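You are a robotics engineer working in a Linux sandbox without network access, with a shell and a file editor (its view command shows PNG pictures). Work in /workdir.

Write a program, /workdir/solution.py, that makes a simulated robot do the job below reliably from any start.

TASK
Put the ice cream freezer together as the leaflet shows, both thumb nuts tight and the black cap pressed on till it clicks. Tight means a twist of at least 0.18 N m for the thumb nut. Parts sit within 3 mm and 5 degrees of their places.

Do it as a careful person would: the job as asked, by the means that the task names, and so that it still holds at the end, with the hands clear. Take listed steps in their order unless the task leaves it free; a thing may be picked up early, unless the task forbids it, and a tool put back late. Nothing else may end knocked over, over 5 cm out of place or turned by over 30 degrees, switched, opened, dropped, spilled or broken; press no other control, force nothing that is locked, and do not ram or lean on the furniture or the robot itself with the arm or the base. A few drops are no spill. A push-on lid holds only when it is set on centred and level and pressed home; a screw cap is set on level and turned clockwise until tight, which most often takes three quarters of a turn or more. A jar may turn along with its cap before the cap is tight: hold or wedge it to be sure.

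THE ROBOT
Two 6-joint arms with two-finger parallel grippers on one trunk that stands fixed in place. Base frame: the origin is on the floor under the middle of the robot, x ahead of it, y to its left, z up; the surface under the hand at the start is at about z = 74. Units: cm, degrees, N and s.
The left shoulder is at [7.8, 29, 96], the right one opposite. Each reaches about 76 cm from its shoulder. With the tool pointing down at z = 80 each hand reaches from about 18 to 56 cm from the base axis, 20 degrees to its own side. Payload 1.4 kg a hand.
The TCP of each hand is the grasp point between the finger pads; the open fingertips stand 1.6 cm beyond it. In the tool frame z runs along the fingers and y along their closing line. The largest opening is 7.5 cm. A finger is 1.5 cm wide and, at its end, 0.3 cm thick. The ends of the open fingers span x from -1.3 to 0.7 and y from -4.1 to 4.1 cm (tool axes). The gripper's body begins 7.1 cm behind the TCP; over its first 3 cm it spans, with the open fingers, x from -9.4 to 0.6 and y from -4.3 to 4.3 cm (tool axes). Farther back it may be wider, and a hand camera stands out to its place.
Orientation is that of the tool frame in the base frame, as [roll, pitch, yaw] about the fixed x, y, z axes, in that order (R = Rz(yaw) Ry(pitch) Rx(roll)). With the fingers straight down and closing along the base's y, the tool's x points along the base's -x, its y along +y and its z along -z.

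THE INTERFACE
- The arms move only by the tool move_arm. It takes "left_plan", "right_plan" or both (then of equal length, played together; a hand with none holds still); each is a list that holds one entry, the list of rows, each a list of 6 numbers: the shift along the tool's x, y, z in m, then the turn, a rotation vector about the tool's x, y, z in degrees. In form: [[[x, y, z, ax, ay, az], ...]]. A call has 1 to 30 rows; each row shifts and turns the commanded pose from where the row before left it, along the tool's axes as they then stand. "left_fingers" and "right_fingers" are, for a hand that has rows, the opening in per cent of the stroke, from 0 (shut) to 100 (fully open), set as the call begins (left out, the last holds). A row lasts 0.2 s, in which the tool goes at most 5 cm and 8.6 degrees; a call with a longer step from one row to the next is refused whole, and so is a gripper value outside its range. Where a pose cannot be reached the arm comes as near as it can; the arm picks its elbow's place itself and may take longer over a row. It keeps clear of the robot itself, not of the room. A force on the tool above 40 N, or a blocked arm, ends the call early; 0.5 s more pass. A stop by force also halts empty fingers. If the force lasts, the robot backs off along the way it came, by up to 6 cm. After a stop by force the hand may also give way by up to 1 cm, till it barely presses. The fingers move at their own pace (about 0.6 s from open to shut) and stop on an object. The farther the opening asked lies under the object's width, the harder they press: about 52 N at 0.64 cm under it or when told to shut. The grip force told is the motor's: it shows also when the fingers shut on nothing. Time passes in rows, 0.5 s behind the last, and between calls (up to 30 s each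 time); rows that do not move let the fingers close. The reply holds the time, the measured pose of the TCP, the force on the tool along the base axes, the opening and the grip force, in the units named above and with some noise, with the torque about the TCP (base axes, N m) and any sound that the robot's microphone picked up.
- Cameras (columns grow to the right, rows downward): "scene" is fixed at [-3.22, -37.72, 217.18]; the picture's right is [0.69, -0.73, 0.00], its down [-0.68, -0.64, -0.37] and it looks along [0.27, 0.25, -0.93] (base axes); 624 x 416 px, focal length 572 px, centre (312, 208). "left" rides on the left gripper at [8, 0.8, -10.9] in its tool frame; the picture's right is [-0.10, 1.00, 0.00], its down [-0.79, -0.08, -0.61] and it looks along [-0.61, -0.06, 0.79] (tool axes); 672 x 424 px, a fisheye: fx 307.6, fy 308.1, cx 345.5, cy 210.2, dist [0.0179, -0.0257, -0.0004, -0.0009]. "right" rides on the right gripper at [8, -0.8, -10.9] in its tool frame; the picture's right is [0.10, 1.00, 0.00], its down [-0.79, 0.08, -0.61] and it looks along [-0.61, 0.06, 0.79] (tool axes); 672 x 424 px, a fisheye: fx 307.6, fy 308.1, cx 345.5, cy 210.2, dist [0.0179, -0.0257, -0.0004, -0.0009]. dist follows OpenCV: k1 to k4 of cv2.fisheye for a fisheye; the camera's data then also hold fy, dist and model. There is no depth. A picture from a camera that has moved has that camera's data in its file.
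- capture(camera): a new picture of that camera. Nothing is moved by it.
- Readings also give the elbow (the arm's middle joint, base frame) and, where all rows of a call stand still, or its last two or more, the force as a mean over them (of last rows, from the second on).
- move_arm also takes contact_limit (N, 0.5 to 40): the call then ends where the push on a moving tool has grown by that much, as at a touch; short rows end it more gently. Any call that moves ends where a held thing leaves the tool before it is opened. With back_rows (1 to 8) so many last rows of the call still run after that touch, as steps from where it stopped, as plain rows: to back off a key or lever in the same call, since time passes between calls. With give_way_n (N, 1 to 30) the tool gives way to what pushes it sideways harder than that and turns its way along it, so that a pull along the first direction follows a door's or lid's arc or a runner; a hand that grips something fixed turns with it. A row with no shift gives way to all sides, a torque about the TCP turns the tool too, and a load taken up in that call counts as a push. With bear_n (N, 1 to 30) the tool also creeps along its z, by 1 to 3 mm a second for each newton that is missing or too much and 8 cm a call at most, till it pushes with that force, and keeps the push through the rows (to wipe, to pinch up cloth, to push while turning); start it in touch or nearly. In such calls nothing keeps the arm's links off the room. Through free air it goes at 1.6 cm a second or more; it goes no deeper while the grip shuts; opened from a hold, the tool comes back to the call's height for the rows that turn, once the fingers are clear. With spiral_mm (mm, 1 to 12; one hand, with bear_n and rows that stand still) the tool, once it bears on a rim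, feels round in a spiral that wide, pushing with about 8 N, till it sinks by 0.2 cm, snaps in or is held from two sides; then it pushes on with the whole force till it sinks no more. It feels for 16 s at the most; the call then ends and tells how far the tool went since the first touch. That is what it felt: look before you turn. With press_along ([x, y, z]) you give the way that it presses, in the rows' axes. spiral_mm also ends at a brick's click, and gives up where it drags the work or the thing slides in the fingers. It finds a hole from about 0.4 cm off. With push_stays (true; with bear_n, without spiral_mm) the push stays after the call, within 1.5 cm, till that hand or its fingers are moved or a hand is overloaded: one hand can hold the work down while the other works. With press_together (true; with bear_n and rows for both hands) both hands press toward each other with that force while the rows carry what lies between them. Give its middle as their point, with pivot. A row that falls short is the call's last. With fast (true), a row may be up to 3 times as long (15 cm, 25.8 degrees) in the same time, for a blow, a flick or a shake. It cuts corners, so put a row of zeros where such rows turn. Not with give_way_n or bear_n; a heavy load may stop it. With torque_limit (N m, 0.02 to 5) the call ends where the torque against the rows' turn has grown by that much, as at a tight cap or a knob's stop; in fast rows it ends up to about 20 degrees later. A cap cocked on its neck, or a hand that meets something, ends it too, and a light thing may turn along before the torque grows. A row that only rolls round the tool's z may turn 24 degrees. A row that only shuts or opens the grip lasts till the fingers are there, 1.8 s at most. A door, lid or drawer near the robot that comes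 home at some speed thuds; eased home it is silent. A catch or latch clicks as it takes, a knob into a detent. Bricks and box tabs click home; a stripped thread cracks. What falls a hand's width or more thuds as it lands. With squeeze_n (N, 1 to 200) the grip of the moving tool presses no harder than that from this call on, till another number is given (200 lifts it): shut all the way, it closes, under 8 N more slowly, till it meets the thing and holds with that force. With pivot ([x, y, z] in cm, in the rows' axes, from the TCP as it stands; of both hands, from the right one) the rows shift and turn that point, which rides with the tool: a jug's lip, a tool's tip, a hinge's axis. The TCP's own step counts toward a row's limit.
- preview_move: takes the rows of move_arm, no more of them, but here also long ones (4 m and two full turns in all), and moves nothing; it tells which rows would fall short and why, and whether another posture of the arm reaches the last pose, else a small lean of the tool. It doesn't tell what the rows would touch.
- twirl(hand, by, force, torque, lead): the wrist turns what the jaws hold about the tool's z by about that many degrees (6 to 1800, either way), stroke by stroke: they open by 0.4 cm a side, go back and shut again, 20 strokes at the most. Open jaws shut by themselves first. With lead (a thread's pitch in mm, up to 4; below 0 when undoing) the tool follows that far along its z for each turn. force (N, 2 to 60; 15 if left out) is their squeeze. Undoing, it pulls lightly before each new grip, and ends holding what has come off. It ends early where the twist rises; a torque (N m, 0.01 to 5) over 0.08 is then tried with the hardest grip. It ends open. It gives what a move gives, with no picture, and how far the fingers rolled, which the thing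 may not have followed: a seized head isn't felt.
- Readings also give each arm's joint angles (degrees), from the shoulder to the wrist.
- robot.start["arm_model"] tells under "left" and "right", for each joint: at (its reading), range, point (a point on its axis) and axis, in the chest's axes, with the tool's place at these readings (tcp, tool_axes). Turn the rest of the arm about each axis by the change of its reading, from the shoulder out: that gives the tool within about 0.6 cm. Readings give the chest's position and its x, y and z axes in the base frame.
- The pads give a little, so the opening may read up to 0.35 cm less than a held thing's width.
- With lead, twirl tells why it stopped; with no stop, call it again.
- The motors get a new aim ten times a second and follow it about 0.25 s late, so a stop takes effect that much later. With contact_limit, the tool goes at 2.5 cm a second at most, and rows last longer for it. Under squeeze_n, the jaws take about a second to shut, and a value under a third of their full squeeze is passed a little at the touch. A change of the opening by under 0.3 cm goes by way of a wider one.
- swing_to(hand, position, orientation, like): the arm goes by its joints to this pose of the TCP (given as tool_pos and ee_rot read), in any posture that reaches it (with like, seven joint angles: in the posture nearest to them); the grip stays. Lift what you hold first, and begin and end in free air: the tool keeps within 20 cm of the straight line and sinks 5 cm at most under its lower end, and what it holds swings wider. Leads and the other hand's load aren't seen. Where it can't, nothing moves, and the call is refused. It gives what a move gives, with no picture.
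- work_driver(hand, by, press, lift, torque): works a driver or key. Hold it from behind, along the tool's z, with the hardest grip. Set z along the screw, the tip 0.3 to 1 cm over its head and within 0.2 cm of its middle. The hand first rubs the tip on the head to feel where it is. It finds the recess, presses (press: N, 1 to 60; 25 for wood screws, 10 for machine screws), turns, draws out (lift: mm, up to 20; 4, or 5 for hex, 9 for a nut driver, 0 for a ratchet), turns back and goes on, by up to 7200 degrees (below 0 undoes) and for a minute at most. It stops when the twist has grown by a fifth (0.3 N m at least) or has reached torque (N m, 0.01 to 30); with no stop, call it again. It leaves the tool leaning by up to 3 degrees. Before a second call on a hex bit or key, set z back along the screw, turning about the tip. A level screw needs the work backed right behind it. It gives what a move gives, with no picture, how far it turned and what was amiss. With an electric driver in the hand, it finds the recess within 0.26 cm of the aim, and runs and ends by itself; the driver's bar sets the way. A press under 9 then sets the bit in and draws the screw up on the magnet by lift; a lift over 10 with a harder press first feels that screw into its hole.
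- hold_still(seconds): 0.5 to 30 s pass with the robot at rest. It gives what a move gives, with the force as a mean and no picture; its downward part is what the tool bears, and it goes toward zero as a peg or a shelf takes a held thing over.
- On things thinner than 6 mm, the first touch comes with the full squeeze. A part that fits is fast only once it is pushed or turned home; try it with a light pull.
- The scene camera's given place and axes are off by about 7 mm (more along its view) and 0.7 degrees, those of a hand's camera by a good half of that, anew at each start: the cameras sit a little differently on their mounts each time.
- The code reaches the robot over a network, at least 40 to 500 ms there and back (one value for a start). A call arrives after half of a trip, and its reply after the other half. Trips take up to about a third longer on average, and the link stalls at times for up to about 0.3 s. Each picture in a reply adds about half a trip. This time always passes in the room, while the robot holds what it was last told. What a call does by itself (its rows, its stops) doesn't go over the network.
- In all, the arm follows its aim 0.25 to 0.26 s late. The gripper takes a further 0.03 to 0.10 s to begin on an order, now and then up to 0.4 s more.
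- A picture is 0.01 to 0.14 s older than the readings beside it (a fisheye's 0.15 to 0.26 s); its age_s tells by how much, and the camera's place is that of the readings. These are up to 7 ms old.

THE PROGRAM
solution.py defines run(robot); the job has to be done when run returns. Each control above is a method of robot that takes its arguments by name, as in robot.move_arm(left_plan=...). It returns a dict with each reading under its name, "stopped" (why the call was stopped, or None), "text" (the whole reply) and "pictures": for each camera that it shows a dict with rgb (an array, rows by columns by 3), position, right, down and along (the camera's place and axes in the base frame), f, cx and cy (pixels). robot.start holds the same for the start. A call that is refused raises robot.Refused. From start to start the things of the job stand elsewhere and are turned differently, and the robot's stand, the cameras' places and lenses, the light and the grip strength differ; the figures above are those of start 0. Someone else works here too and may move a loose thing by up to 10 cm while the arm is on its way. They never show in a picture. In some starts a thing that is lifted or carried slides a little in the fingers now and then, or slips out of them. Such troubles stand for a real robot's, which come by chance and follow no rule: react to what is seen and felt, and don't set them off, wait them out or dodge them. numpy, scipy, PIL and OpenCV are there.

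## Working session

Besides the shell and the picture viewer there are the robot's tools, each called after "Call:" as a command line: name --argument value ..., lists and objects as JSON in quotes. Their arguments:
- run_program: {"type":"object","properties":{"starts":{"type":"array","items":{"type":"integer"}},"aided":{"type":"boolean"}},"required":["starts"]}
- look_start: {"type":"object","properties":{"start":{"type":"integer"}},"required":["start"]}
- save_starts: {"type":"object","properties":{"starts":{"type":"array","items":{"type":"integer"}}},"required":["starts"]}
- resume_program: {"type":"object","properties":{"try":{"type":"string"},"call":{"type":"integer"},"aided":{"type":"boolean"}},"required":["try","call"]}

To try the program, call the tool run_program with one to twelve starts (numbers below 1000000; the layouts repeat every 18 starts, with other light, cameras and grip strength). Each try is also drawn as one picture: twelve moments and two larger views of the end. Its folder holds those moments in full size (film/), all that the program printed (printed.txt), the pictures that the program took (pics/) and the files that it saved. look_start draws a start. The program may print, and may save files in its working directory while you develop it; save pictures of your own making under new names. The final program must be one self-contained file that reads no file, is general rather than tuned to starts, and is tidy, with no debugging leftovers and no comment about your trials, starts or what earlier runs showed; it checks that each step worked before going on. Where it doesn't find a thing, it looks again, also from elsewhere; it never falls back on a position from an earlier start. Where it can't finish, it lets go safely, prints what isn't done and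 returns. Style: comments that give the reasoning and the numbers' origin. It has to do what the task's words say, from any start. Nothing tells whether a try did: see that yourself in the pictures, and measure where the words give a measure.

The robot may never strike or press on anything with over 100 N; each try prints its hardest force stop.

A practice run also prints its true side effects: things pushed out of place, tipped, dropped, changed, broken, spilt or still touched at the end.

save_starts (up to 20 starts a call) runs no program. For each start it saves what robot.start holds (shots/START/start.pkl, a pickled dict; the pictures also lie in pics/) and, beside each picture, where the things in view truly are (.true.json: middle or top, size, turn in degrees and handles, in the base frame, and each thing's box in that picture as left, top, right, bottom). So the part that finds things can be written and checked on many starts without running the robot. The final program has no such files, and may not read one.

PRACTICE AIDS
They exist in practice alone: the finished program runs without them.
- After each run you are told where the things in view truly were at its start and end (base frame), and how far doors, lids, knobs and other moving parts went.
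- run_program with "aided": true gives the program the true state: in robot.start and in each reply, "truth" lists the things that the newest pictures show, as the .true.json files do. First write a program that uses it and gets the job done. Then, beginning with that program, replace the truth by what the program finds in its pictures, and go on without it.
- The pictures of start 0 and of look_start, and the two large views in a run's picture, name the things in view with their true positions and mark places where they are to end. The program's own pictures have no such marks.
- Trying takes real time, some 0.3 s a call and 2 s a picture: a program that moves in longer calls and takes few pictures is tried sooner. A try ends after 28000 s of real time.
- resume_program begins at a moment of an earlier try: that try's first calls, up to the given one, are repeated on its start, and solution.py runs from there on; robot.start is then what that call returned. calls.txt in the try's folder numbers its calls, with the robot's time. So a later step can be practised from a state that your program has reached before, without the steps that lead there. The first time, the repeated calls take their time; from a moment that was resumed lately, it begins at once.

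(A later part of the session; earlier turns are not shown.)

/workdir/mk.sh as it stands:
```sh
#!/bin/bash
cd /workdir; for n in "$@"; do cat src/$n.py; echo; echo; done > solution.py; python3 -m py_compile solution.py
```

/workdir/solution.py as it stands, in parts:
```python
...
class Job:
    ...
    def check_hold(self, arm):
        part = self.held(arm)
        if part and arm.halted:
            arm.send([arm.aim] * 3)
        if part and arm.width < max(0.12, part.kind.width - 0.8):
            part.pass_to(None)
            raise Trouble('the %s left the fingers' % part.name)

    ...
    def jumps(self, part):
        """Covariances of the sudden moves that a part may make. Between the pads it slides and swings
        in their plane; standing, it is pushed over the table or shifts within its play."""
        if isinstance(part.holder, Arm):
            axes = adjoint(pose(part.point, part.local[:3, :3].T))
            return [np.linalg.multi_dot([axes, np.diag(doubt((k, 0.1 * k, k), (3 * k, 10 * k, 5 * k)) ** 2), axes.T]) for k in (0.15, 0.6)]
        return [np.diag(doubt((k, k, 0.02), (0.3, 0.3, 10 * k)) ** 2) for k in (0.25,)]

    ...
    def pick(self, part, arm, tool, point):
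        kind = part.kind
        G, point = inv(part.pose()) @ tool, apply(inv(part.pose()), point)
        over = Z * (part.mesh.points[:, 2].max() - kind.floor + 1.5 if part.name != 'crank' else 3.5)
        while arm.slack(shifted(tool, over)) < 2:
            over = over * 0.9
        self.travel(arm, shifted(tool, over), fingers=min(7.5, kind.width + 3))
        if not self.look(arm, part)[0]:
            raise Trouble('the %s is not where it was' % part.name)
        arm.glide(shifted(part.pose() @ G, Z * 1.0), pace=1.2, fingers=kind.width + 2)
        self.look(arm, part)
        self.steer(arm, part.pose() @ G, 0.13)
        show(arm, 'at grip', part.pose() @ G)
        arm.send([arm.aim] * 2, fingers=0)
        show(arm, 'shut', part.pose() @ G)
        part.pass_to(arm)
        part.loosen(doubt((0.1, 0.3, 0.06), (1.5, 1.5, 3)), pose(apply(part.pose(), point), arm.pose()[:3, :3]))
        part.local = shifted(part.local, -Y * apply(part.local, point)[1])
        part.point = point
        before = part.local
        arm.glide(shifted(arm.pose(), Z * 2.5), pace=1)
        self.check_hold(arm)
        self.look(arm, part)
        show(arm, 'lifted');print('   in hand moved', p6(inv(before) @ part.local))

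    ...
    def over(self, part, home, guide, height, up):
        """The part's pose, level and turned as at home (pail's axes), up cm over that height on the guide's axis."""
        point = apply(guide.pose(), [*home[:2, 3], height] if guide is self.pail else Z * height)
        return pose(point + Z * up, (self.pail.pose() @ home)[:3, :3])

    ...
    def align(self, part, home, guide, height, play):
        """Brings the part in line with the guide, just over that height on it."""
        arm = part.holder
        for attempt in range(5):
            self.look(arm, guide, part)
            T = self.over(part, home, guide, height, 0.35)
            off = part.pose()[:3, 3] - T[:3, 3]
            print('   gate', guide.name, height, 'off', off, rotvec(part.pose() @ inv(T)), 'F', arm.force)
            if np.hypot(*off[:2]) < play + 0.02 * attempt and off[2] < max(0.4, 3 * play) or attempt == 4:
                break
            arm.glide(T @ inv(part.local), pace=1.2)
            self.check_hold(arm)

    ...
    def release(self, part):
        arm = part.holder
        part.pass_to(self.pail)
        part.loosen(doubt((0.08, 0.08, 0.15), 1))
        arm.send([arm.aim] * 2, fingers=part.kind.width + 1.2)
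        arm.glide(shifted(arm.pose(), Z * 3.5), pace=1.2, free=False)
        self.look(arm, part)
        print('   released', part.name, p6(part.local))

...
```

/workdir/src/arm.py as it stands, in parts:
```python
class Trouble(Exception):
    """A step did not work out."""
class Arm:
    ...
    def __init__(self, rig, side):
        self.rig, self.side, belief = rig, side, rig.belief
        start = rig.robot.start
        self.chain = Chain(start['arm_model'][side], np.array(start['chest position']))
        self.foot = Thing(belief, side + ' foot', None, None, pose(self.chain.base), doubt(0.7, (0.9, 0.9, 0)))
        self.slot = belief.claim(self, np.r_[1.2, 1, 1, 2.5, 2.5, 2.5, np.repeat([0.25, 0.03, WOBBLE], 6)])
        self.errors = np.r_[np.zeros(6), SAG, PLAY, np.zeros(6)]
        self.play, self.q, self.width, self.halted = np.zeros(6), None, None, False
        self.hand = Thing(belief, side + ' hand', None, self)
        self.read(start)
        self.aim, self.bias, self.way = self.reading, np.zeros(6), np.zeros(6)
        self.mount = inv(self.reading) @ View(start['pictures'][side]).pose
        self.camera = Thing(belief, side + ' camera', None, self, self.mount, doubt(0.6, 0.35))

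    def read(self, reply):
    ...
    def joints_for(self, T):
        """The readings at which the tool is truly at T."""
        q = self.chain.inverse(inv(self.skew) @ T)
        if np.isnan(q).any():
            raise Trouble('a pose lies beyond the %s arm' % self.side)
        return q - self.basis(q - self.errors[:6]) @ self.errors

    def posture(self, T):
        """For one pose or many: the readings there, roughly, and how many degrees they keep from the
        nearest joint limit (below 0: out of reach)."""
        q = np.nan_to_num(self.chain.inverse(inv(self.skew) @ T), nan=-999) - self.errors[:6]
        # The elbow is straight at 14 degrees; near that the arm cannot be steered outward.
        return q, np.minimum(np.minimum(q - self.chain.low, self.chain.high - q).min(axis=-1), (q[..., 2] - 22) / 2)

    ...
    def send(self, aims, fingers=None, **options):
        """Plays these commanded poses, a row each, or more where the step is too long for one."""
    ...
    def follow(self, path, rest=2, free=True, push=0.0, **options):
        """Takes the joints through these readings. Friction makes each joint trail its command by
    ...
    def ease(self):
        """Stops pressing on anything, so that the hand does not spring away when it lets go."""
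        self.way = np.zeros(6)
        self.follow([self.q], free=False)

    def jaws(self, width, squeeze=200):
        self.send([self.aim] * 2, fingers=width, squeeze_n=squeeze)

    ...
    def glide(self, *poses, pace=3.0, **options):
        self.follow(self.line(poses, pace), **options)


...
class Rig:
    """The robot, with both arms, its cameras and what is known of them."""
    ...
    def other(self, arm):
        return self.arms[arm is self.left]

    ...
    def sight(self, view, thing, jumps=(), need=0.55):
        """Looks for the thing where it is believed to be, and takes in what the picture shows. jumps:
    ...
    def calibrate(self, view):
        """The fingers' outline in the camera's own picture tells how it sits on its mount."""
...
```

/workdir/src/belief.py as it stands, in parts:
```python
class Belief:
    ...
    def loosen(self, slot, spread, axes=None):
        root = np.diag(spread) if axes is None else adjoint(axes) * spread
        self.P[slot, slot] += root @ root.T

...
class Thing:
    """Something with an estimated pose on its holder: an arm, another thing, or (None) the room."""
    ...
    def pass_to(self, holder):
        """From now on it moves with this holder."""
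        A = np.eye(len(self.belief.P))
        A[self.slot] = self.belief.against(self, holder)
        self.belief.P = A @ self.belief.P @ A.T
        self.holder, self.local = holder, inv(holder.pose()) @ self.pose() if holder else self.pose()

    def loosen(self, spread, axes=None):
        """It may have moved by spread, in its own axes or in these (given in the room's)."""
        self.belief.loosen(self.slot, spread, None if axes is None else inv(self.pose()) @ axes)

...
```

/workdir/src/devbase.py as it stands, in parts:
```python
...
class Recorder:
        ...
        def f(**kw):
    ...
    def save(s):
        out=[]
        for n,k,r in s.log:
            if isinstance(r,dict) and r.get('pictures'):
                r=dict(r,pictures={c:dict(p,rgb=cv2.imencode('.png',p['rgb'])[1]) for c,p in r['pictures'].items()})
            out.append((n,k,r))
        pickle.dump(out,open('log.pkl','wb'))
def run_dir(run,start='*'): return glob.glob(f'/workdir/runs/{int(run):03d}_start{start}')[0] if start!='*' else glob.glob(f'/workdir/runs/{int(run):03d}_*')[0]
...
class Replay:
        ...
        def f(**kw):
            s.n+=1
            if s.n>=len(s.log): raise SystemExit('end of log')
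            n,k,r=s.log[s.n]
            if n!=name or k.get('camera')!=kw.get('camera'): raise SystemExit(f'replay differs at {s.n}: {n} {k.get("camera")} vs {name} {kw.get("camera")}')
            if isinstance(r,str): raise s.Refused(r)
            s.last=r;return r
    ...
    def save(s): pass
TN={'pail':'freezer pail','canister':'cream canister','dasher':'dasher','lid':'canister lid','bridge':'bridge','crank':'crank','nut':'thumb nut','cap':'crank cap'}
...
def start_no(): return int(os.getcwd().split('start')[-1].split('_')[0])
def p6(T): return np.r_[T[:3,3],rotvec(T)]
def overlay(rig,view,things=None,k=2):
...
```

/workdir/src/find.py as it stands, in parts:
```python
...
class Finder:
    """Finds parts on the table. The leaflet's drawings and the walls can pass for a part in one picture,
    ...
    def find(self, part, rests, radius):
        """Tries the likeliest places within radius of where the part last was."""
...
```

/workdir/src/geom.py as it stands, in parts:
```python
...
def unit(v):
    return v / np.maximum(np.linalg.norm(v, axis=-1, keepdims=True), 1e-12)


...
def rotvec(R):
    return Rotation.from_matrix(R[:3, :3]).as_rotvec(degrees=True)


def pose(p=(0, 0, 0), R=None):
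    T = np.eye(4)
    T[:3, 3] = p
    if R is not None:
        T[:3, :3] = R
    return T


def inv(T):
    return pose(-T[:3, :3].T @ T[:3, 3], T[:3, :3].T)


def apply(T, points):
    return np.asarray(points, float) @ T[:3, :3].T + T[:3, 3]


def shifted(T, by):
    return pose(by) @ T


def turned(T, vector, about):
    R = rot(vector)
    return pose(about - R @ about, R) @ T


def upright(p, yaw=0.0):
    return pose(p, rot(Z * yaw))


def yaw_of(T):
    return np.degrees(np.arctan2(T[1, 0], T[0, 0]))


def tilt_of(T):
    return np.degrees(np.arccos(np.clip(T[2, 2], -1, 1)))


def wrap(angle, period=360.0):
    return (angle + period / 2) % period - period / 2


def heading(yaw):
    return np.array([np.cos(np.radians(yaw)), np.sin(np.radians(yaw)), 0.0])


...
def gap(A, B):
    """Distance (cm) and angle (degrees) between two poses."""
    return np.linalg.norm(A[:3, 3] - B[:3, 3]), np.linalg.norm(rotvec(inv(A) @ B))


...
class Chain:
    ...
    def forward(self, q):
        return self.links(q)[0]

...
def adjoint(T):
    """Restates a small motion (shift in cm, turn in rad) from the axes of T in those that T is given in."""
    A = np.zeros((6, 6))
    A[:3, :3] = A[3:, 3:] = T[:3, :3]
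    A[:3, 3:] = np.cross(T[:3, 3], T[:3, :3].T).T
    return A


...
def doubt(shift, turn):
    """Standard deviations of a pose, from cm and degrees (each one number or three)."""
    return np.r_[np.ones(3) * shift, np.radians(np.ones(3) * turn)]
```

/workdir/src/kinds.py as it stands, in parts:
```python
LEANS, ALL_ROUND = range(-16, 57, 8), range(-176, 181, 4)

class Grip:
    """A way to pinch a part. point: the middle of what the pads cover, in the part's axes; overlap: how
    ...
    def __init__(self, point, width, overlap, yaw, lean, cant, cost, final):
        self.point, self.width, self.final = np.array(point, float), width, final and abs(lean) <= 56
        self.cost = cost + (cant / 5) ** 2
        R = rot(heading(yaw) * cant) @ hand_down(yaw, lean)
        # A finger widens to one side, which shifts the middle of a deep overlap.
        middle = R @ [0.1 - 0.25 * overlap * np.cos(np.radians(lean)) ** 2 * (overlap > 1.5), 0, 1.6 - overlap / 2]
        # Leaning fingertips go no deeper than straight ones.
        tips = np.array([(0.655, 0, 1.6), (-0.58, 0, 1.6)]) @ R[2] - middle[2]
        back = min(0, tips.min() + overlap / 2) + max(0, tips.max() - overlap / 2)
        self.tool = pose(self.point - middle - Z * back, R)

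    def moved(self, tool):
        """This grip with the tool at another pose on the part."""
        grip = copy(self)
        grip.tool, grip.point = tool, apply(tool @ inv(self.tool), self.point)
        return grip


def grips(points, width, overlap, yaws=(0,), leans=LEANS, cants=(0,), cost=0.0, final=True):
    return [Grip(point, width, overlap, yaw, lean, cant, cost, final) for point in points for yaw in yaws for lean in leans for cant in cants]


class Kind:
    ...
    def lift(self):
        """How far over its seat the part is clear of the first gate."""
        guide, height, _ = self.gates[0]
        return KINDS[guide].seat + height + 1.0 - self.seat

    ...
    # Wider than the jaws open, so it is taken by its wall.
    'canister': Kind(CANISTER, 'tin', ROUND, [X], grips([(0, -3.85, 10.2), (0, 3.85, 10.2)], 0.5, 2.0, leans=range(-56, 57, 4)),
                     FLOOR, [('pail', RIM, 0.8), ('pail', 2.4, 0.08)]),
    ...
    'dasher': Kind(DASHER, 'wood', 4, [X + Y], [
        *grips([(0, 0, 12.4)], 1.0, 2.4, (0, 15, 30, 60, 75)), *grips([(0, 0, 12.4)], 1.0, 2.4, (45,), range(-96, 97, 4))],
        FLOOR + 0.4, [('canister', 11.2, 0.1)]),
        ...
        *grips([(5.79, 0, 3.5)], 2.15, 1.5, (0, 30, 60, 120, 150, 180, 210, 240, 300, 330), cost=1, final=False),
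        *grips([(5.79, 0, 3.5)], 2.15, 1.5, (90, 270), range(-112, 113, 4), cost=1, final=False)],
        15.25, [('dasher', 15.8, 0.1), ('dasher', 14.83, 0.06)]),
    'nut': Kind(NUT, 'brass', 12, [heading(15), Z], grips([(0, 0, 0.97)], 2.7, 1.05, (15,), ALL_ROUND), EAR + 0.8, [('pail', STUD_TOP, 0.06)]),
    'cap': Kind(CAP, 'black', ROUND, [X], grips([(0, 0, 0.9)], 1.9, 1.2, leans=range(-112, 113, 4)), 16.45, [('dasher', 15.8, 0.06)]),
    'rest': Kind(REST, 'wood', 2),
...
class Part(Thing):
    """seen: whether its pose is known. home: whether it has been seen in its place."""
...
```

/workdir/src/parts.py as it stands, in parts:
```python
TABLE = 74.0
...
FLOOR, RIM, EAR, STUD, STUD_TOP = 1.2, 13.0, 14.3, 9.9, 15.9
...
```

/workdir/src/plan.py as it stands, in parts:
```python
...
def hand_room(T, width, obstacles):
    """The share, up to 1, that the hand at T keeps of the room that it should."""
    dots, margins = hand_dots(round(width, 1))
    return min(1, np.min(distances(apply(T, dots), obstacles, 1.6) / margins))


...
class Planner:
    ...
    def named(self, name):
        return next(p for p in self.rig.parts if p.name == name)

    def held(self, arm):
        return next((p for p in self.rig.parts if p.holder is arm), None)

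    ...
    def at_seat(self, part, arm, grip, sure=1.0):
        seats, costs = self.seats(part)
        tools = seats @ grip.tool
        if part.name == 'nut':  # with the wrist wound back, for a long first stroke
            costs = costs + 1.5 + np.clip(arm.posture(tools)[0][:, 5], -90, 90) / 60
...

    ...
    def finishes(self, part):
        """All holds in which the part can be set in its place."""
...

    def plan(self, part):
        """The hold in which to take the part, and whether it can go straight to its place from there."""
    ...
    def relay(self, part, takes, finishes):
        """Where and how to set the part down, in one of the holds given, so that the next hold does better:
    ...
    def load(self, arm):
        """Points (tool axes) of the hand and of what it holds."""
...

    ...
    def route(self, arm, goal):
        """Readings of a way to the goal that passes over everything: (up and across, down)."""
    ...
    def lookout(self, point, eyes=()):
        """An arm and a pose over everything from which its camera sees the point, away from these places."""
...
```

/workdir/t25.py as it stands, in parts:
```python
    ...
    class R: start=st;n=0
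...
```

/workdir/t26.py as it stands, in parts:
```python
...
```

```bash
cd /workdir && python3 - <<'E'
s=open('src/kinds.py').read()
s=s.replace("LEANS, ALL_ROUND = range(-16, 57, 8), range(-176, 181, 4)","LEANS = range(-16, 57, 8)")
s=s.replace("grips([(0, 0, 0.97)], 2.7, 1.05, (15,), ALL_ROUND), EAR","[\n        *grips([(0, 0, 0.97)], 2.7, 1.05, (15,), range(-112, 113, 4)), *grips([(0, 0, 0.8)], 2.7, 0.85, (15,), range(116, 245, 4))],\n        EAR")
s=s.replace("range(-96, 97, 4)","range(-128, 129, 4)").replace("(90, 270), range(-112, 113, 4)","(90, 270), range(-136, 137, 4)").replace("1.9, 1.2, leans=range(-112, 113, 4)","1.9, 1.2, leans=range(-136, 137, 4)")
open('src/kinds.py','w').write(s)
E
cat > src/job.py <<'E'
ORDER = ('canister', 'dasher', 'lid', 'bridge', 'nut', 'nut', 'crank', 'cap')
STATIONS = [(35, 32), (38, -14), (58, 36), (60, -14), (64, 12), (28, 8), (45, 58), (45, -40)]  # points that cover the table
PITCH = 0.1  # cm that a nut sinks in a turn


class Job(Planner):
    def __init__(self, robot):
        super().__init__(Rig(robot))
        belief = self.rig.belief
        self.pail, self.steps, self.rest = Part(belief, 'pail'), [Part(belief, name) for name in ORDER], Part(belief, 'rest')
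        self.rig.parts = [self.pail, *self.steps, self.rest]

    # Looking

    def begin(self):
        rig, pictures = self.rig, self.rig.robot.start['pictures']
        finder = Finder(rig)
        for arm in rig.arms:
            rig.calibrate(rig.view(arm, pictures))
        for arm in (None, *rig.arms):
            finder.add(rig.view(arm, pictures))
        for arm in rig.arms:
            self.park(arm)
        # Large parts first: they tell where the cameras are, and account for what they hide.
        self.survey(sorted([self.pail, *self.steps], key=lambda p: -p.mesh.radius), finder)
        if self.named('bridge').seen:
            self.rest.put(self.named('bridge'), pose(-Z * 1.2), doubt((0.2, 0.2, 0.02), (0.1, 0.1, 1)))
            self.rest.pass_to(None)
            self.rest.seen = True

    def survey(self, parts, finder=None):
        """Looks for those of the parts that are not known, from more and more places."""
        rig, fresh, finder = self.rig, finder is not None, finder or Finder(self.rig)
        stations = [] if fresh else [np.r_[p.middle()[:2], TABLE + 2] for p in parts if not p.seen for _ in range(2)][:4]
        near, asked = len(stations), []
        stations += [np.array([x, y, TABLE + 2]) for x, y in STATIONS]
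        arms = [None] if fresh else [None, *rig.arms]
        for turn in range(len(stations) + 6):
            for arm in arms:
                finder.add(rig.view(arm))
            for part in parts:
                if not part.seen:
                    finder.find(part, part.kind.rests[:1 if fresh and turn < 6 else None], 24 if turn <= near and not fresh else np.inf)
            print('  survey', turn, 'missing', [p.name for p in parts if not p.seen])  # dev
            for view in finder.views[-len(arms):]: note(rig, view, {})  # dev
            if all(part.seen for part in parts):
                return
            hunches = [(score, point) for score, part, point in finder.hunches if not part.seen and all(np.linalg.norm(point - p) > 4 for p in asked)]
            if hunches and len(asked) < 6:
                asked.append(max(hunches, key=lambda h: h[0])[1])
                stations.insert(0, asked[-1])
            if not stations:
                return
            arm, T = self.lookout(stations.pop(0), [view.camera.pose()[:3, 3] for view in finder.views])
            arms = [None, arm] if arm else []
            if arm:
                self.travel(arm, T, fingers=7.5)

    def look(self, arm, *parts):
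        """Takes a picture and takes in the pail and these parts. Tells whether the last of them was seen.
        A loose part that should be in plain view and is not has been moved, and counts as lost."""
        view = self.rig.view(arm)
        fits = {part: self.rig.sight(view, part, self.jumps(part)) for part in dict.fromkeys((self.pail, *parts)) if part.seen}
        note(self.rig, view, fits)  # dev
        for part, fit in fits.items():
            if part.holder is None and not fit.good and fit.support < 0.5 and fit.share > 0.45 and fit.count > 20:
                part.seen = False
        if not self.pail.seen:
            raise Trouble('the pail is not where it was')
        return bool(parts) and parts[-1].seen and fits[parts[-1]].good

    def jumps(self, part):
        """Covariances of the sudden moves that a part may make. Between the pads it slides and swings
        in their plane; standing, it is pushed over the table; on the pail it shifts or drops within its play."""
        if isinstance(part.holder, Arm):
            axes, sizes = pose(part.grip.point, part.local[:3, :3].T), [doubt((k, 0.1 * k, k), (3 * k, 10 * k, 5 * k)) for k in (0.15, 0.6)]
        elif part.holder:
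            axes, sizes = np.eye(4), [doubt((0.1, 0.1, k), (4 * k, 4 * k, 8)) for k in (0.3, 0.8)]
        else:
            axes, sizes = pose(part.mesh.middle, part.local[:3, :3].T), [doubt((0.3, 0.3, 0.02), (0.3, 0.3, 3))]
        return [adjoint(axes) * size @ (adjoint(axes) * size).T for size in sizes]

    def misfit(self, part):
        """How far the part lies beside its place and above it (cm), and by how much it is tilted."""
        T = inv(self.pail.pose()) @ part.pose()
        return np.hypot(T[0, 3] - part.stud, T[1, 3]), T[2, 3] - part.kind.seat, tilt_of(T)

    # Moving

    def check(self, arm):
        """Makes sure that the last move went through, and that what was held still is."""
        part, halted = self.held(arm), arm.halted
        if halted:
            arm.send([arm.aim] * 3)
        if part and arm.width < max(0.12, part.grip.width - 0.8):
            part.pass_to(None)
            part.seen = False
            raise Trouble('the %s left the fingers' % part.name)
        if halted:
            raise Trouble('the %s arm was stopped: %s' % (arm.side, halted))

    def travel(self, arm, goal, **options):
        self.park(self.rig.other(arm))
        arm.follow(sum(self.route(arm, goal), []), **options)
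        self.check(arm)

    def park(self, arm):
        """Swings the arm out to its side, clear of the other's work and of the scene camera's view."""
        goal = arm.chain.forward(np.array([48 * np.sign(arm.chain.base[1]) * arm.chain.axes[0, 2], 0, 85, 80, 90, 0]))
        if gap(arm.pose(), goal)[0] > 6:
            arm.follow(sum(self.route(arm, goal), []))
            self.check(arm)

    def steer(self, arm, T, tolerance, tries=3, **options):
        for _ in range(tries):
            arm.glide(T, pace=1.2, **options)
            self.check(arm)
            if gap(arm.pose(), T)[0] < tolerance:
                break

    def shift(self, arm, by):
        """Moves the hand straight by so much, or as far as the arm goes."""
        shares = [share for share in np.linspace(1, 0.1, 10) if arm.slack(shifted(arm.pose(), by * share)) > 0]
        if shares:
            arm.glide(shifted(arm.pose(), by * shares[0]), pace=1.2, free=False)
            self.check(arm)

    def pick(self, part, hold):
        arm, grip = hold.arm, hold.grip.moved(inv(part.pose()) @ hold.tool)
        print('PICK', part.name, arm.side, f'cost {hold.cost:.1f} lean {180 - tilt_of(hold.tool):.0f}', hold.tool[:3, 3])  # dev

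        def before(far):
            return part.pose() @ grip.tool @ pose(-Z * far)

        # The hand waits with its fingertips over the part's top, for the part may have been moved.
        top = apply(part.pose(), part.mesh.points)[:, 2].max()
        far = np.clip((top + 1.5 - hold.tool[2, 3]) / max(0.5, -hold.tool[2, 2]) + 1.6, 3, 9)
        while far > 1 and (arm.slack(before(far)) < 2 or hand_room(before(far), grip.width + 3, self.obstacles(part)) < 0.6):
            far -= 0.5
        self.park(self.rig.other(arm))
        arm.follow(self.route(arm, before(far))[0], fingers=min(7.5, grip.width + 3))
        self.check(arm)
        loose = [p for p in self.steps if p.seen and p.holder is None]
        self.look(arm, *loose)
        if not all(p.seen for p in loose):
            raise Trouble('the %s is not where it was' % next(p.name for p in loose if not p.seen))
        self.travel(arm, before(far))
        if not self.look(arm, part):
            part.seen = False
            raise Trouble('the %s is not where it was' % part.name)
        arm.glide(before(1.0), pace=1.2, fingers=grip.width + 2)
        self.check(arm)
        self.look(arm, part)
        if not part.seen:
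            raise Trouble('the %s is not where it was' % part.name)
        self.steer(arm, before(0), 0.13)
        show(arm, 'at grip', before(0))  # dev
        arm.jaws(0)
        seated = part.holder is not None
        part.pass_to(arm)
        part.grip = grip
        # The closing jaws centre the part between them.
        part.loosen(doubt((0.1, 0.3, 0.06), (1.5, 1.5, 3)), pose(apply(part.pose(), grip.point), arm.pose()[:3, :3]))
        part.local = shifted(part.local, -Y * apply(part.local, grip.point)[1])
        was = part.local  # dev
        self.check(arm)
        self.shift(arm, Z * (max(0.5, part.kind.lift() - self.misfit(part)[1]) if seated else 2.5))
        self.look(arm, part)
        show(arm, 'lifted'); print('   in hand moved', p6(inv(was) @ part.local))  # dev

    def release(self, part, holder):
        """Lets go of the part and draws the hand back. Tells whether the part is then seen."""
        arm = part.holder
        arm.ease()
        part.pass_to(holder)
        part.loosen(doubt((0.08, 0.08, 0.15), 1))
        arm.jaws(part.grip.width + 1.2)
        self.shift(arm, unit(0.5 * Z - arm.pose()[:3, 2]) * 3.5)
        return self.look(arm, part)

    def set_down(self, part):
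        """Sets the held part down on a free spot of the table."""
        arm, kind = part.holder, part.kind
        grip = part.grip.moved(inv(part.local))
        put = self.relay(part, [Hold(0, arm, grip, None)], self.finishes(part))
        if put is None:
            raise Trouble('there is no room to set the %s down' % part.name)
        goal = put.tool @ part.local
        print('SET DOWN', part.name, p6(goal), f'cost {put.cost:.1f} lean {180 - tilt_of(put.tool):.0f}')  # dev
        self.travel(arm, shifted(put.tool, Z * 2.5))
        self.look(arm, *[p for p in self.steps if p.seen and p.holder is None], part)
        arm.glide(shifted(goal, Z * 0.8) @ inv(part.local), shifted(goal, -Z * 0.3) @ inv(part.local), pace=0.5, free=False)
        self.check(arm)
        arm.ease()
        middle, T = part.middle(), part.pose()
        rest = min((R @ S for R in kind.rests for S in kind.alike), key=lambda R: np.linalg.norm(R[2, :3] - T[2, :3]) + 0.1 * abs(R[2, 3] - T[2, 3]))
        arm.jaws(grip.width + 2)
        part.put(None, upright([*middle[:2], 0], yaw_of(T @ inv(rest))) @ rest, np.zeros(6))
        part.loosen(doubt((0.4, 0.4, 0.03), (0.2, 0.2, 5) if rest[2, 2] > 0.9 else 4), pose(middle))
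        self.shift(arm, -arm.pose()[:3, 2] * 4.5)
        part.seen = self.look(arm, part)

    # Fitting

    def over(self, part, home, guide, height, up):
        """The part's pose, level and turned as at home (pail's axes), up cm over that height on the guide's axis."""
        point = apply(guide.pose(), [*home[:2, 3], height] if guide is self.pail else Z * height)
        return pose(point + Z * up, (self.pail.pose() @ home)[:3, :3])

    def align(self, part, home, guide, height, play):
        """Brings the part in line with the guide, just over that height on it."""
        arm = part.holder
        for attempt in range(5):
            self.look(arm, guide, part)
            T = self.over(part, home, guide, height, 0.35)
            off = part.pose()[:3, 3] - T[:3, 3]
            print('   gate', guide.name, height, 'off', off, rotvec(part.pose() @ inv(T)), 'F', arm.force)  # dev
            if np.hypot(*off[:2]) < play + 0.02 * attempt and off[2] < max(0.4, 3 * play) or attempt == 4:
                break
            arm.glide(T @ inv(part.local), pace=1.2)
            self.check(arm)

    def sink(self, part, home, within):
        """Lets the part down from its last gate till it is so near its seat. Where it catches, it is
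        moved round in a widening circle; the crank is also rocked, to find the square."""
        arm = part.holder
        name, height, _ = part.kind.gates[-1]
        for attempt in range(4):
            T = self.over(part, home, self.named(name), height, 0)
            T[2, 3] = (self.pail.pose() @ home)[2, 3] + within - 0.6
            if attempt:
                T[2, 3] = max(T[2, 3], part.pose()[2, 3] - 0.6)
                rock = Z * 5 * attempt * (part.name == 'crank')
                circle = [turned(shifted(T, heading(720 * t) * 0.15 * attempt * min(1, 2 * t + 0.3)), rock * np.sin(2 * np.pi * t), T[:3, 3]) for t in np.linspace(0, 1, 21)[1:]]
                arm.glide(*[U @ inv(part.local) for U in circle], pace=0.6, free=False)
                T[2, 3] = (self.pail.pose() @ home)[2, 3] + within - 0.6
            self.descend(arm, T @ inv(part.local))
            self.look(arm, part)
            print('   sunk', attempt, np.array(self.misfit(part)), 'F', arm.force); truth(self.rig, part.name)  # dev
            if self.misfit(part)[1] < within:
                return True
        return False

    def descend(self, arm, T):
        """Goes down to T in short stretches, and no farther where the hand stays behind: the arm is soft,
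        so that a centimetre of command beyond a touch presses with some 5 to 10 N."""
        while True:
            drop = arm.pose()[2, 3] - T[2, 3]
            goal = shifted(T, Z * max(0, drop - 1.6))
            arm.glide(goal, pace=0.5, free=False)
            self.check(arm)
            if drop <= 1.6 or arm.pose()[2, 3] - goal[2, 3] > 0.9:
                return

    def fit(self, part, hold):
        """Takes the held part to its place, fastens it and lets go."""
        arm, kind = hold.arm, part.kind
        home = inv(self.pail.pose()) @ hold.tool @ part.local
        self.travel(arm, shifted(hold.tool, Z * kind.lift()))
        for name, height, play in kind.gates:
            self.align(part, home, self.named(name), height, play)
        dump(self, part.name + '_over')  # dev
        # A nut's thread takes 0.6 cm over its seat, and the cap rests on its catch 0.3 cm over.
        down = self.sink(part, home, {'nut': 0.72, 'cap': 0.5}.get(part.name, 0.2))
        if not down and self.misfit(part)[1] > kind.lift() - 1.3:  # not even on its first gate, so it would fall
            self.shift(arm, Z * 1.5)
            raise Trouble('the %s does not go on' % part.name)
        fast = self.screw(part) if part.name == 'nut' else self.press(part) if part.name == 'cap' else True
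        seen = self.release(part, self.pail) if part.holder is arm else self.look(arm, part)
        part.seen = seen or self.inspect(part)
        aside, above, tilt = self.misfit(part)
        print('   released', part.name, np.array(self.misfit(part)), seen, fast); truth(self.rig, part.name)  # dev
        # The crank droops by 8 degrees on its square until the cap holds it.
        part.home = part.seen and fast and aside < 0.3 and abs(above) < 0.3 and tilt < (12 if part.name == 'crank' else 4)
        if not part.home:
            raise Trouble('the %s is not home' % part.name)

    def inspect(self, part):
        """Looks at a part on the pail from above, from up to two places. Tells whether it is there."""
        eyes = []
        for _ in range(2):
            arm, T = self.lookout(apply(part.pose(), part.mesh.middle + Z * part.mesh.half[2]), eyes)
            if arm:
                self.travel(arm, T, fingers=7.5)
                eyes.append(arm.camera.pose()[:3, 3])
                if self.look(arm, part):
                    return True
        return False

    def press(self, cap):
        """Presses the cap harder and harder till it clicks, which takes about 10 N."""
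        arm, self.rig.heard = cap.holder, ''
        for force in (8, 12, 16, 21, 27):
            T = pose(apply(self.named('dasher').pose(), Z * 15)[:2].tolist() + [cap.pose()[2, 3] - 0.15], cap.pose()[:3, :3])
            arm.glide(T @ inv(cap.local), push=force, free=False, rest=3)
            print('   press', force, np.array(self.misfit(cap)), 'F', arm.force, self.rig.heard); truth(self.rig, 'cap')  # dev
            if self.rig.heard:
                break
            self.check(arm)
        return bool(self.rig.heard)

    def stroke(self, nut, arm, grip):
        """The widest range of yaws (clockwise end, other end) through which the grip can turn the nut."""
        yaws, obstacles = np.arange(0, 720, 10), self.obstacles(nut, self.named('bridge'))
        tools = np.array([self.pail.pose() @ upright([nut.stud, 0, nut.kind.seat], yaw) @ grip.tool for yaw in yaws[:36]])
        q, slack = arm.posture(tools)
        free = [s > 5 and abs(angle - 90) < 55 and hand_room(T, grip.width + 1, obstacles) > 0.7 for T, s, angle in zip(tools, slack, q[:, 4])] * 2
        runs = [(yaws[i], yaws[i] + 10 * (free[i:] + [False]).index(False) - 10) for i in range(36) if free[i]]
        low, high = max(runs, key=lambda r: r[1] - r[0], default=(0, 0))
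        spare = max(0, high - low - 180) / 2
        return low + spare, high - spare

    def screw(self, nut):
        """Runs the held nut down its stud stroke by stroke and tightens it. Tells whether it is tight."""
        arm, pail = nut.holder, self.pail
        grip, yaw = nut.grip.moved(inv(nut.local)), yaw_of(inv(pail.pose()) @ nut.pose())
        low, high = self.stroke(nut, arm, grip)
        yaw = low + (yaw - low) % 360
        low = low if yaw <= high + 20 else yaw
        ranges = {g: self.stroke(nut, arm, g) for g in nut.kind.grips if g.final and g.lean % 8 == 0 and g.lean > -20}
        best = max(ranges, key=lambda g: ranges[g][1] - ranges[g][0] - abs(g.lean))
        print('   strokes', (low, high), yaw, 'then', best.lean, ranges[best])  # dev
        nut.pass_to(pail)

        def tools(first, last, step):
            """Readings that turn the hand about the stud, at the nut's height."""
            angles = np.linspace(first, last, int(abs(last - first) / step) + 2)[1:]
            return [arm.joints_for(pail.pose() @ upright([nut.stud, 0, nut.local[2, 3]], angle) @ grip.tool) for angle in angles]

        def twist():
            """The hand's yaw and the torque that it bears about the stud."""
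            T = inv(pail.pose()) @ arm.pose() @ inv(grip.tool)
            lever = (arm.pose()[:3, 3] - nut.pose()[:3, 3]) / 100
            return yaw + wrap(yaw_of(T) - yaw), (arm.torque + np.cross(lever, arm.force))[2]

        drags, heights, tight, hard = [], [], False, False
        for count in range(60):
            start = yaw
            if not hard:
                # A light grip and a low limit, so that the nut stops gently when it comes to bear.
                arm.follow(tools(start, low, 8), free=False, squeeze_n=12, torque_limit=0.12)
                yaw, torque = twist()
                hard = bool(arm.halted) and self.misfit(nut)[1] < 0.2
                drags += [torque] * (not arm.halted)
            if hard and yaw - low > 25:
                tight, yaw = self.tighten(arm, tools, twist, yaw, low, np.median(drags[-5:] or [0.1]))
            nut.local = nut.local @ upright(Z * PITCH * (yaw - start) / 360, yaw - start)
            nut.loosen(doubt((0.02, 0.02, 0.04), (0.5, 0.5, 8)))
            arm.ease()
            if tight:
                break
            arm.jaws(grip.width + 1.0)
            grip, (low, high) = best, ranges[best]
            yaw = low + wrap(yaw - (low + high) / 2) + (high - low) / 2
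            arm.follow(tools(yaw, high, 8))
            self.check(arm)
            if not self.look(arm, nut) and self.misfit(nut)[1] > 0.3 and not self.look(arm, nut):
                break
            heights.append(self.misfit(nut)[1])
            print('   stroke', count, f'{start:.0f}>{yaw:.0f}', np.array(self.misfit(nut)), 'torque', round(twist()[1], 2), drags[-1:], hard); truth(self.rig, 'nut')  # dev
            # Two turns that do not take it down by a quarter of their due show that the thread has not taken.
            back = int(720 / (high - low)) + 1
            if len(heights) > back and heights[-1] > 0.4 and heights[-1 - back] - heights[-1] < 0.05:
                break
            yaw = high
            arm.follow(tools(high, high, 8), fingers=0, squeeze_n=12, rest=5, free=False)
        arm.jaws(grip.width + 1.2)
        self.shift(arm, unit(0.5 * Z - arm.pose()[:3, 2]) * 3.5)
        return tight

    def tighten(self, arm, tools, twist, yaw, low, drag):
        """Turns on with the full grip in small steps. The torque grows by 0.013 N m a degree, and its reading
        is good to 0.05 N m once the joints' drag is taken off; 0.3 N m twice running is well over the 0.18 asked."""
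        arm.jaws(0)
        aim, loads = yaw, []
        while aim > low:
            step = 4 if loads and loads[-1] > 0.1 else 8
            arm.follow(tools(aim, aim - step, 2), free=False, rest=3)
            aim -= step
            yaw, torque = twist()
            loads.append(torque - drag)
            print('     tighten', f'{aim:.0f} {yaw:.1f} {loads[-1]:.2f}', arm.force); truth(self.rig, 'nut')  # dev
            if min([0, *loads][-2:]) > 0.3 or loads[-1] > 0.5:
                return True, yaw
            self.check(arm)
        return False, yaw

    # The whole job

    def choose_stud(self, nut):
        """Of the free studs, the one that the nut gets to more easily."""
        costs = {}
        for nut.stud in {STUD, -STUD} - {p.stud for p in self.steps if p.home}:
            costs[nut.stud] = min((hold.cost for hold in self.finishes(nut).values()), default=np.inf)
        nut.stud = min(costs, key=costs.get)

    def install(self, part):
        """One try at the part's step, from whatever state things are in."""
        self.survey([p for p in (self.pail, *self.steps) if not p.home]) if not all(p.seen for p in (self.pail, *self.steps)) else None
        for needed in (self.pail, part):
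            if not needed.seen:
                raise Trouble('the %s is not to be seen' % needed.name)
        if part.name == 'nut' and not part.stud:
            self.choose_stud(part)
        if not isinstance(part.holder, Arm):
            self.pick(part, self.plan(part)[0])
            truth(self.rig, part.name)  # dev
        hold = self.at_seat(part, part.holder, part.grip.moved(inv(part.local)), sure=0.3)
        if hold:
            print('FIT', part.name, f'cost {hold.cost:.1f} lean {180 - tilt_of(hold.tool):.0f}')  # dev
            self.fit(part, hold)
        else:
            self.set_down(part)

    def assemble(self):
        for part in self.steps:
            for attempt in range(12):
                if part.home:
                    break
                try:
                    self.install(part)
                except Trouble as trouble:
                    print(trouble)
            dump(self, part.name + str(self.steps.index(part)))  # dev
            if not part.home:
                return
E
python3 - <<'E'
s=open('/workdir/src/kinds.py').read()
s=s.replace("        self.cost = cost + (cant / 5) ** 2\n","        self.cost, self.lean = cost + (cant / 5) ** 2, lean\n")
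open('/workdir/src/kinds.py','w').write(s)
E
cat > src/ecommon.py <<'E'
def note(rig,v,fits):
    side=v.arm.side if v.arm else 'scene'
    if fits: print('  see',rig.robot.n,side,', '.join(f'{t.name}{"" if f.good else "!!"} {f.count}:{f.support:.2f}/{f.surprise:.1f}{"J" if f.leapt else ""}' for t,f in fits.items() if f.count))
    cv2.imwrite(f'o{rig.robot.n:03d}_{side}.jpg',overlay(rig,v))
def show(A,t='',T=None):
    print(t,A.side,'#',A.rig.robot.n,'true',A.pose()[:3,3],'' if T is None else f'err {A.pose()[:3,3]-T[:3,3]} {rotvec(A.pose()@inv(T))}','F',A.force,A.torque,'w',A.width,A.grip)
def truth(rig,*names):
    t=rig.robot.last.get('truth') or []
    if isinstance(t,dict): t=t.get('things',[])
    for x in t:
        if any(TN[n]==x['name'] for n in names): print('      truth',*[v for k,v in x.items() if k not in('size','box')])
KEEP=('errors','play','q','aim','bias','way','mount','local','holder','stud','seen','home','grip','width')
def dump(job,tag):
    rig=job.rig;M=rig.belief.members
    def enc(v):
        if any(v is x for x in M): return ('ref',M.index(v))
        return ('grip',vars(v)) if isinstance(v,Grip) else v
    pickle.dump(dict(P=rig.belief.P,members=[{k:enc(v) for k,v in vars(m).items() if k in KEEP} for m in M],n=rig.robot.n,tables=rig.tables,start=getattr(job,'start0',None) or {k:v for k,v in rig.robot.start.items()}),open(f'state_{tag}.pkl','wb'));print('=== state',tag,'at call',rig.robot.n)
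def restore(robot,run,tag,start='*'):
    st=pickle.load(open(f'{run_dir(run,start)}/state_{tag}.pkl','rb'))
    now=robot.start;robot.start=st['start'];job=Job(robot);job.start0=st['start'];rig=job.rig;M=rig.belief.members
    while len(M)<len(st['members']): Thing(rig.belief,'x',None)
    def dec(v):
        if isinstance(v,tuple) and v[0]=='ref': return M[v[1]]
        if isinstance(v,tuple) and v[0]=='grip': g=Grip.__new__(Grip);vars(g).update(v[1]);return g
        return v
    for m,k in zip(M,st['members']):
        for a,v in k.items(): setattr(m,a,dec(v))
    rig.belief.P=st['P'];robot.n=st['n'];rig.tables=st['tables'];robot.last=now
    for A in rig.arms: A.width=None;A.read(now)
    return job
def run(robot):
    import sys
    rec=Recorder(robot);out=sys.stdout;sys.stdout=open('dbg.txt','w',buffering=1)
    try: main(rec,start_no())
    except Exception: traceback.print_exc(file=out);traceback.print_exc(file=sys.stdout)
    finally: rec.save();sys.stdout=out
E
cat > src/m1.py <<'E'
def main(robot,start):
    job=Job(robot);job.begin();dump(job,'begun')
    job.assemble()
    for A in job.rig.arms: job.park(A)
    print('DONE',[(p.name,p.home) for p in job.steps])
E
echo './mk.sh geom vis belief parts search arm kinds find plan job devbase ecommon $1' > b.sh; chmod +x b.sh; ./b.sh m1; python3 t26.py 3 9 | grep -E 't180|cap'
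```

```text
3 nut t180 (54,-23,-54)  r21/36>(28,30,t98,l46) l5/38  [2s]
3 nut t180 (30,-11,144)  l21/44>(33,30,t98,l38) l6/46  [2s]
3 cap t90 (25,-27,133)  r21/2>(48,-25,t90,l2) r8/46  [4s]
9 nut t180 (36,3,-5)  r20/44>(38,-25,t98,l38) l5/46  [2s]
9 nut t180 (37,7,32)  r20/44>(38,-25,t98,l38) l6/46  [2s]
9 cap t90 (56,5,48)  r25/30>(28,-5,t94,l26) l8/34  [3s]
```

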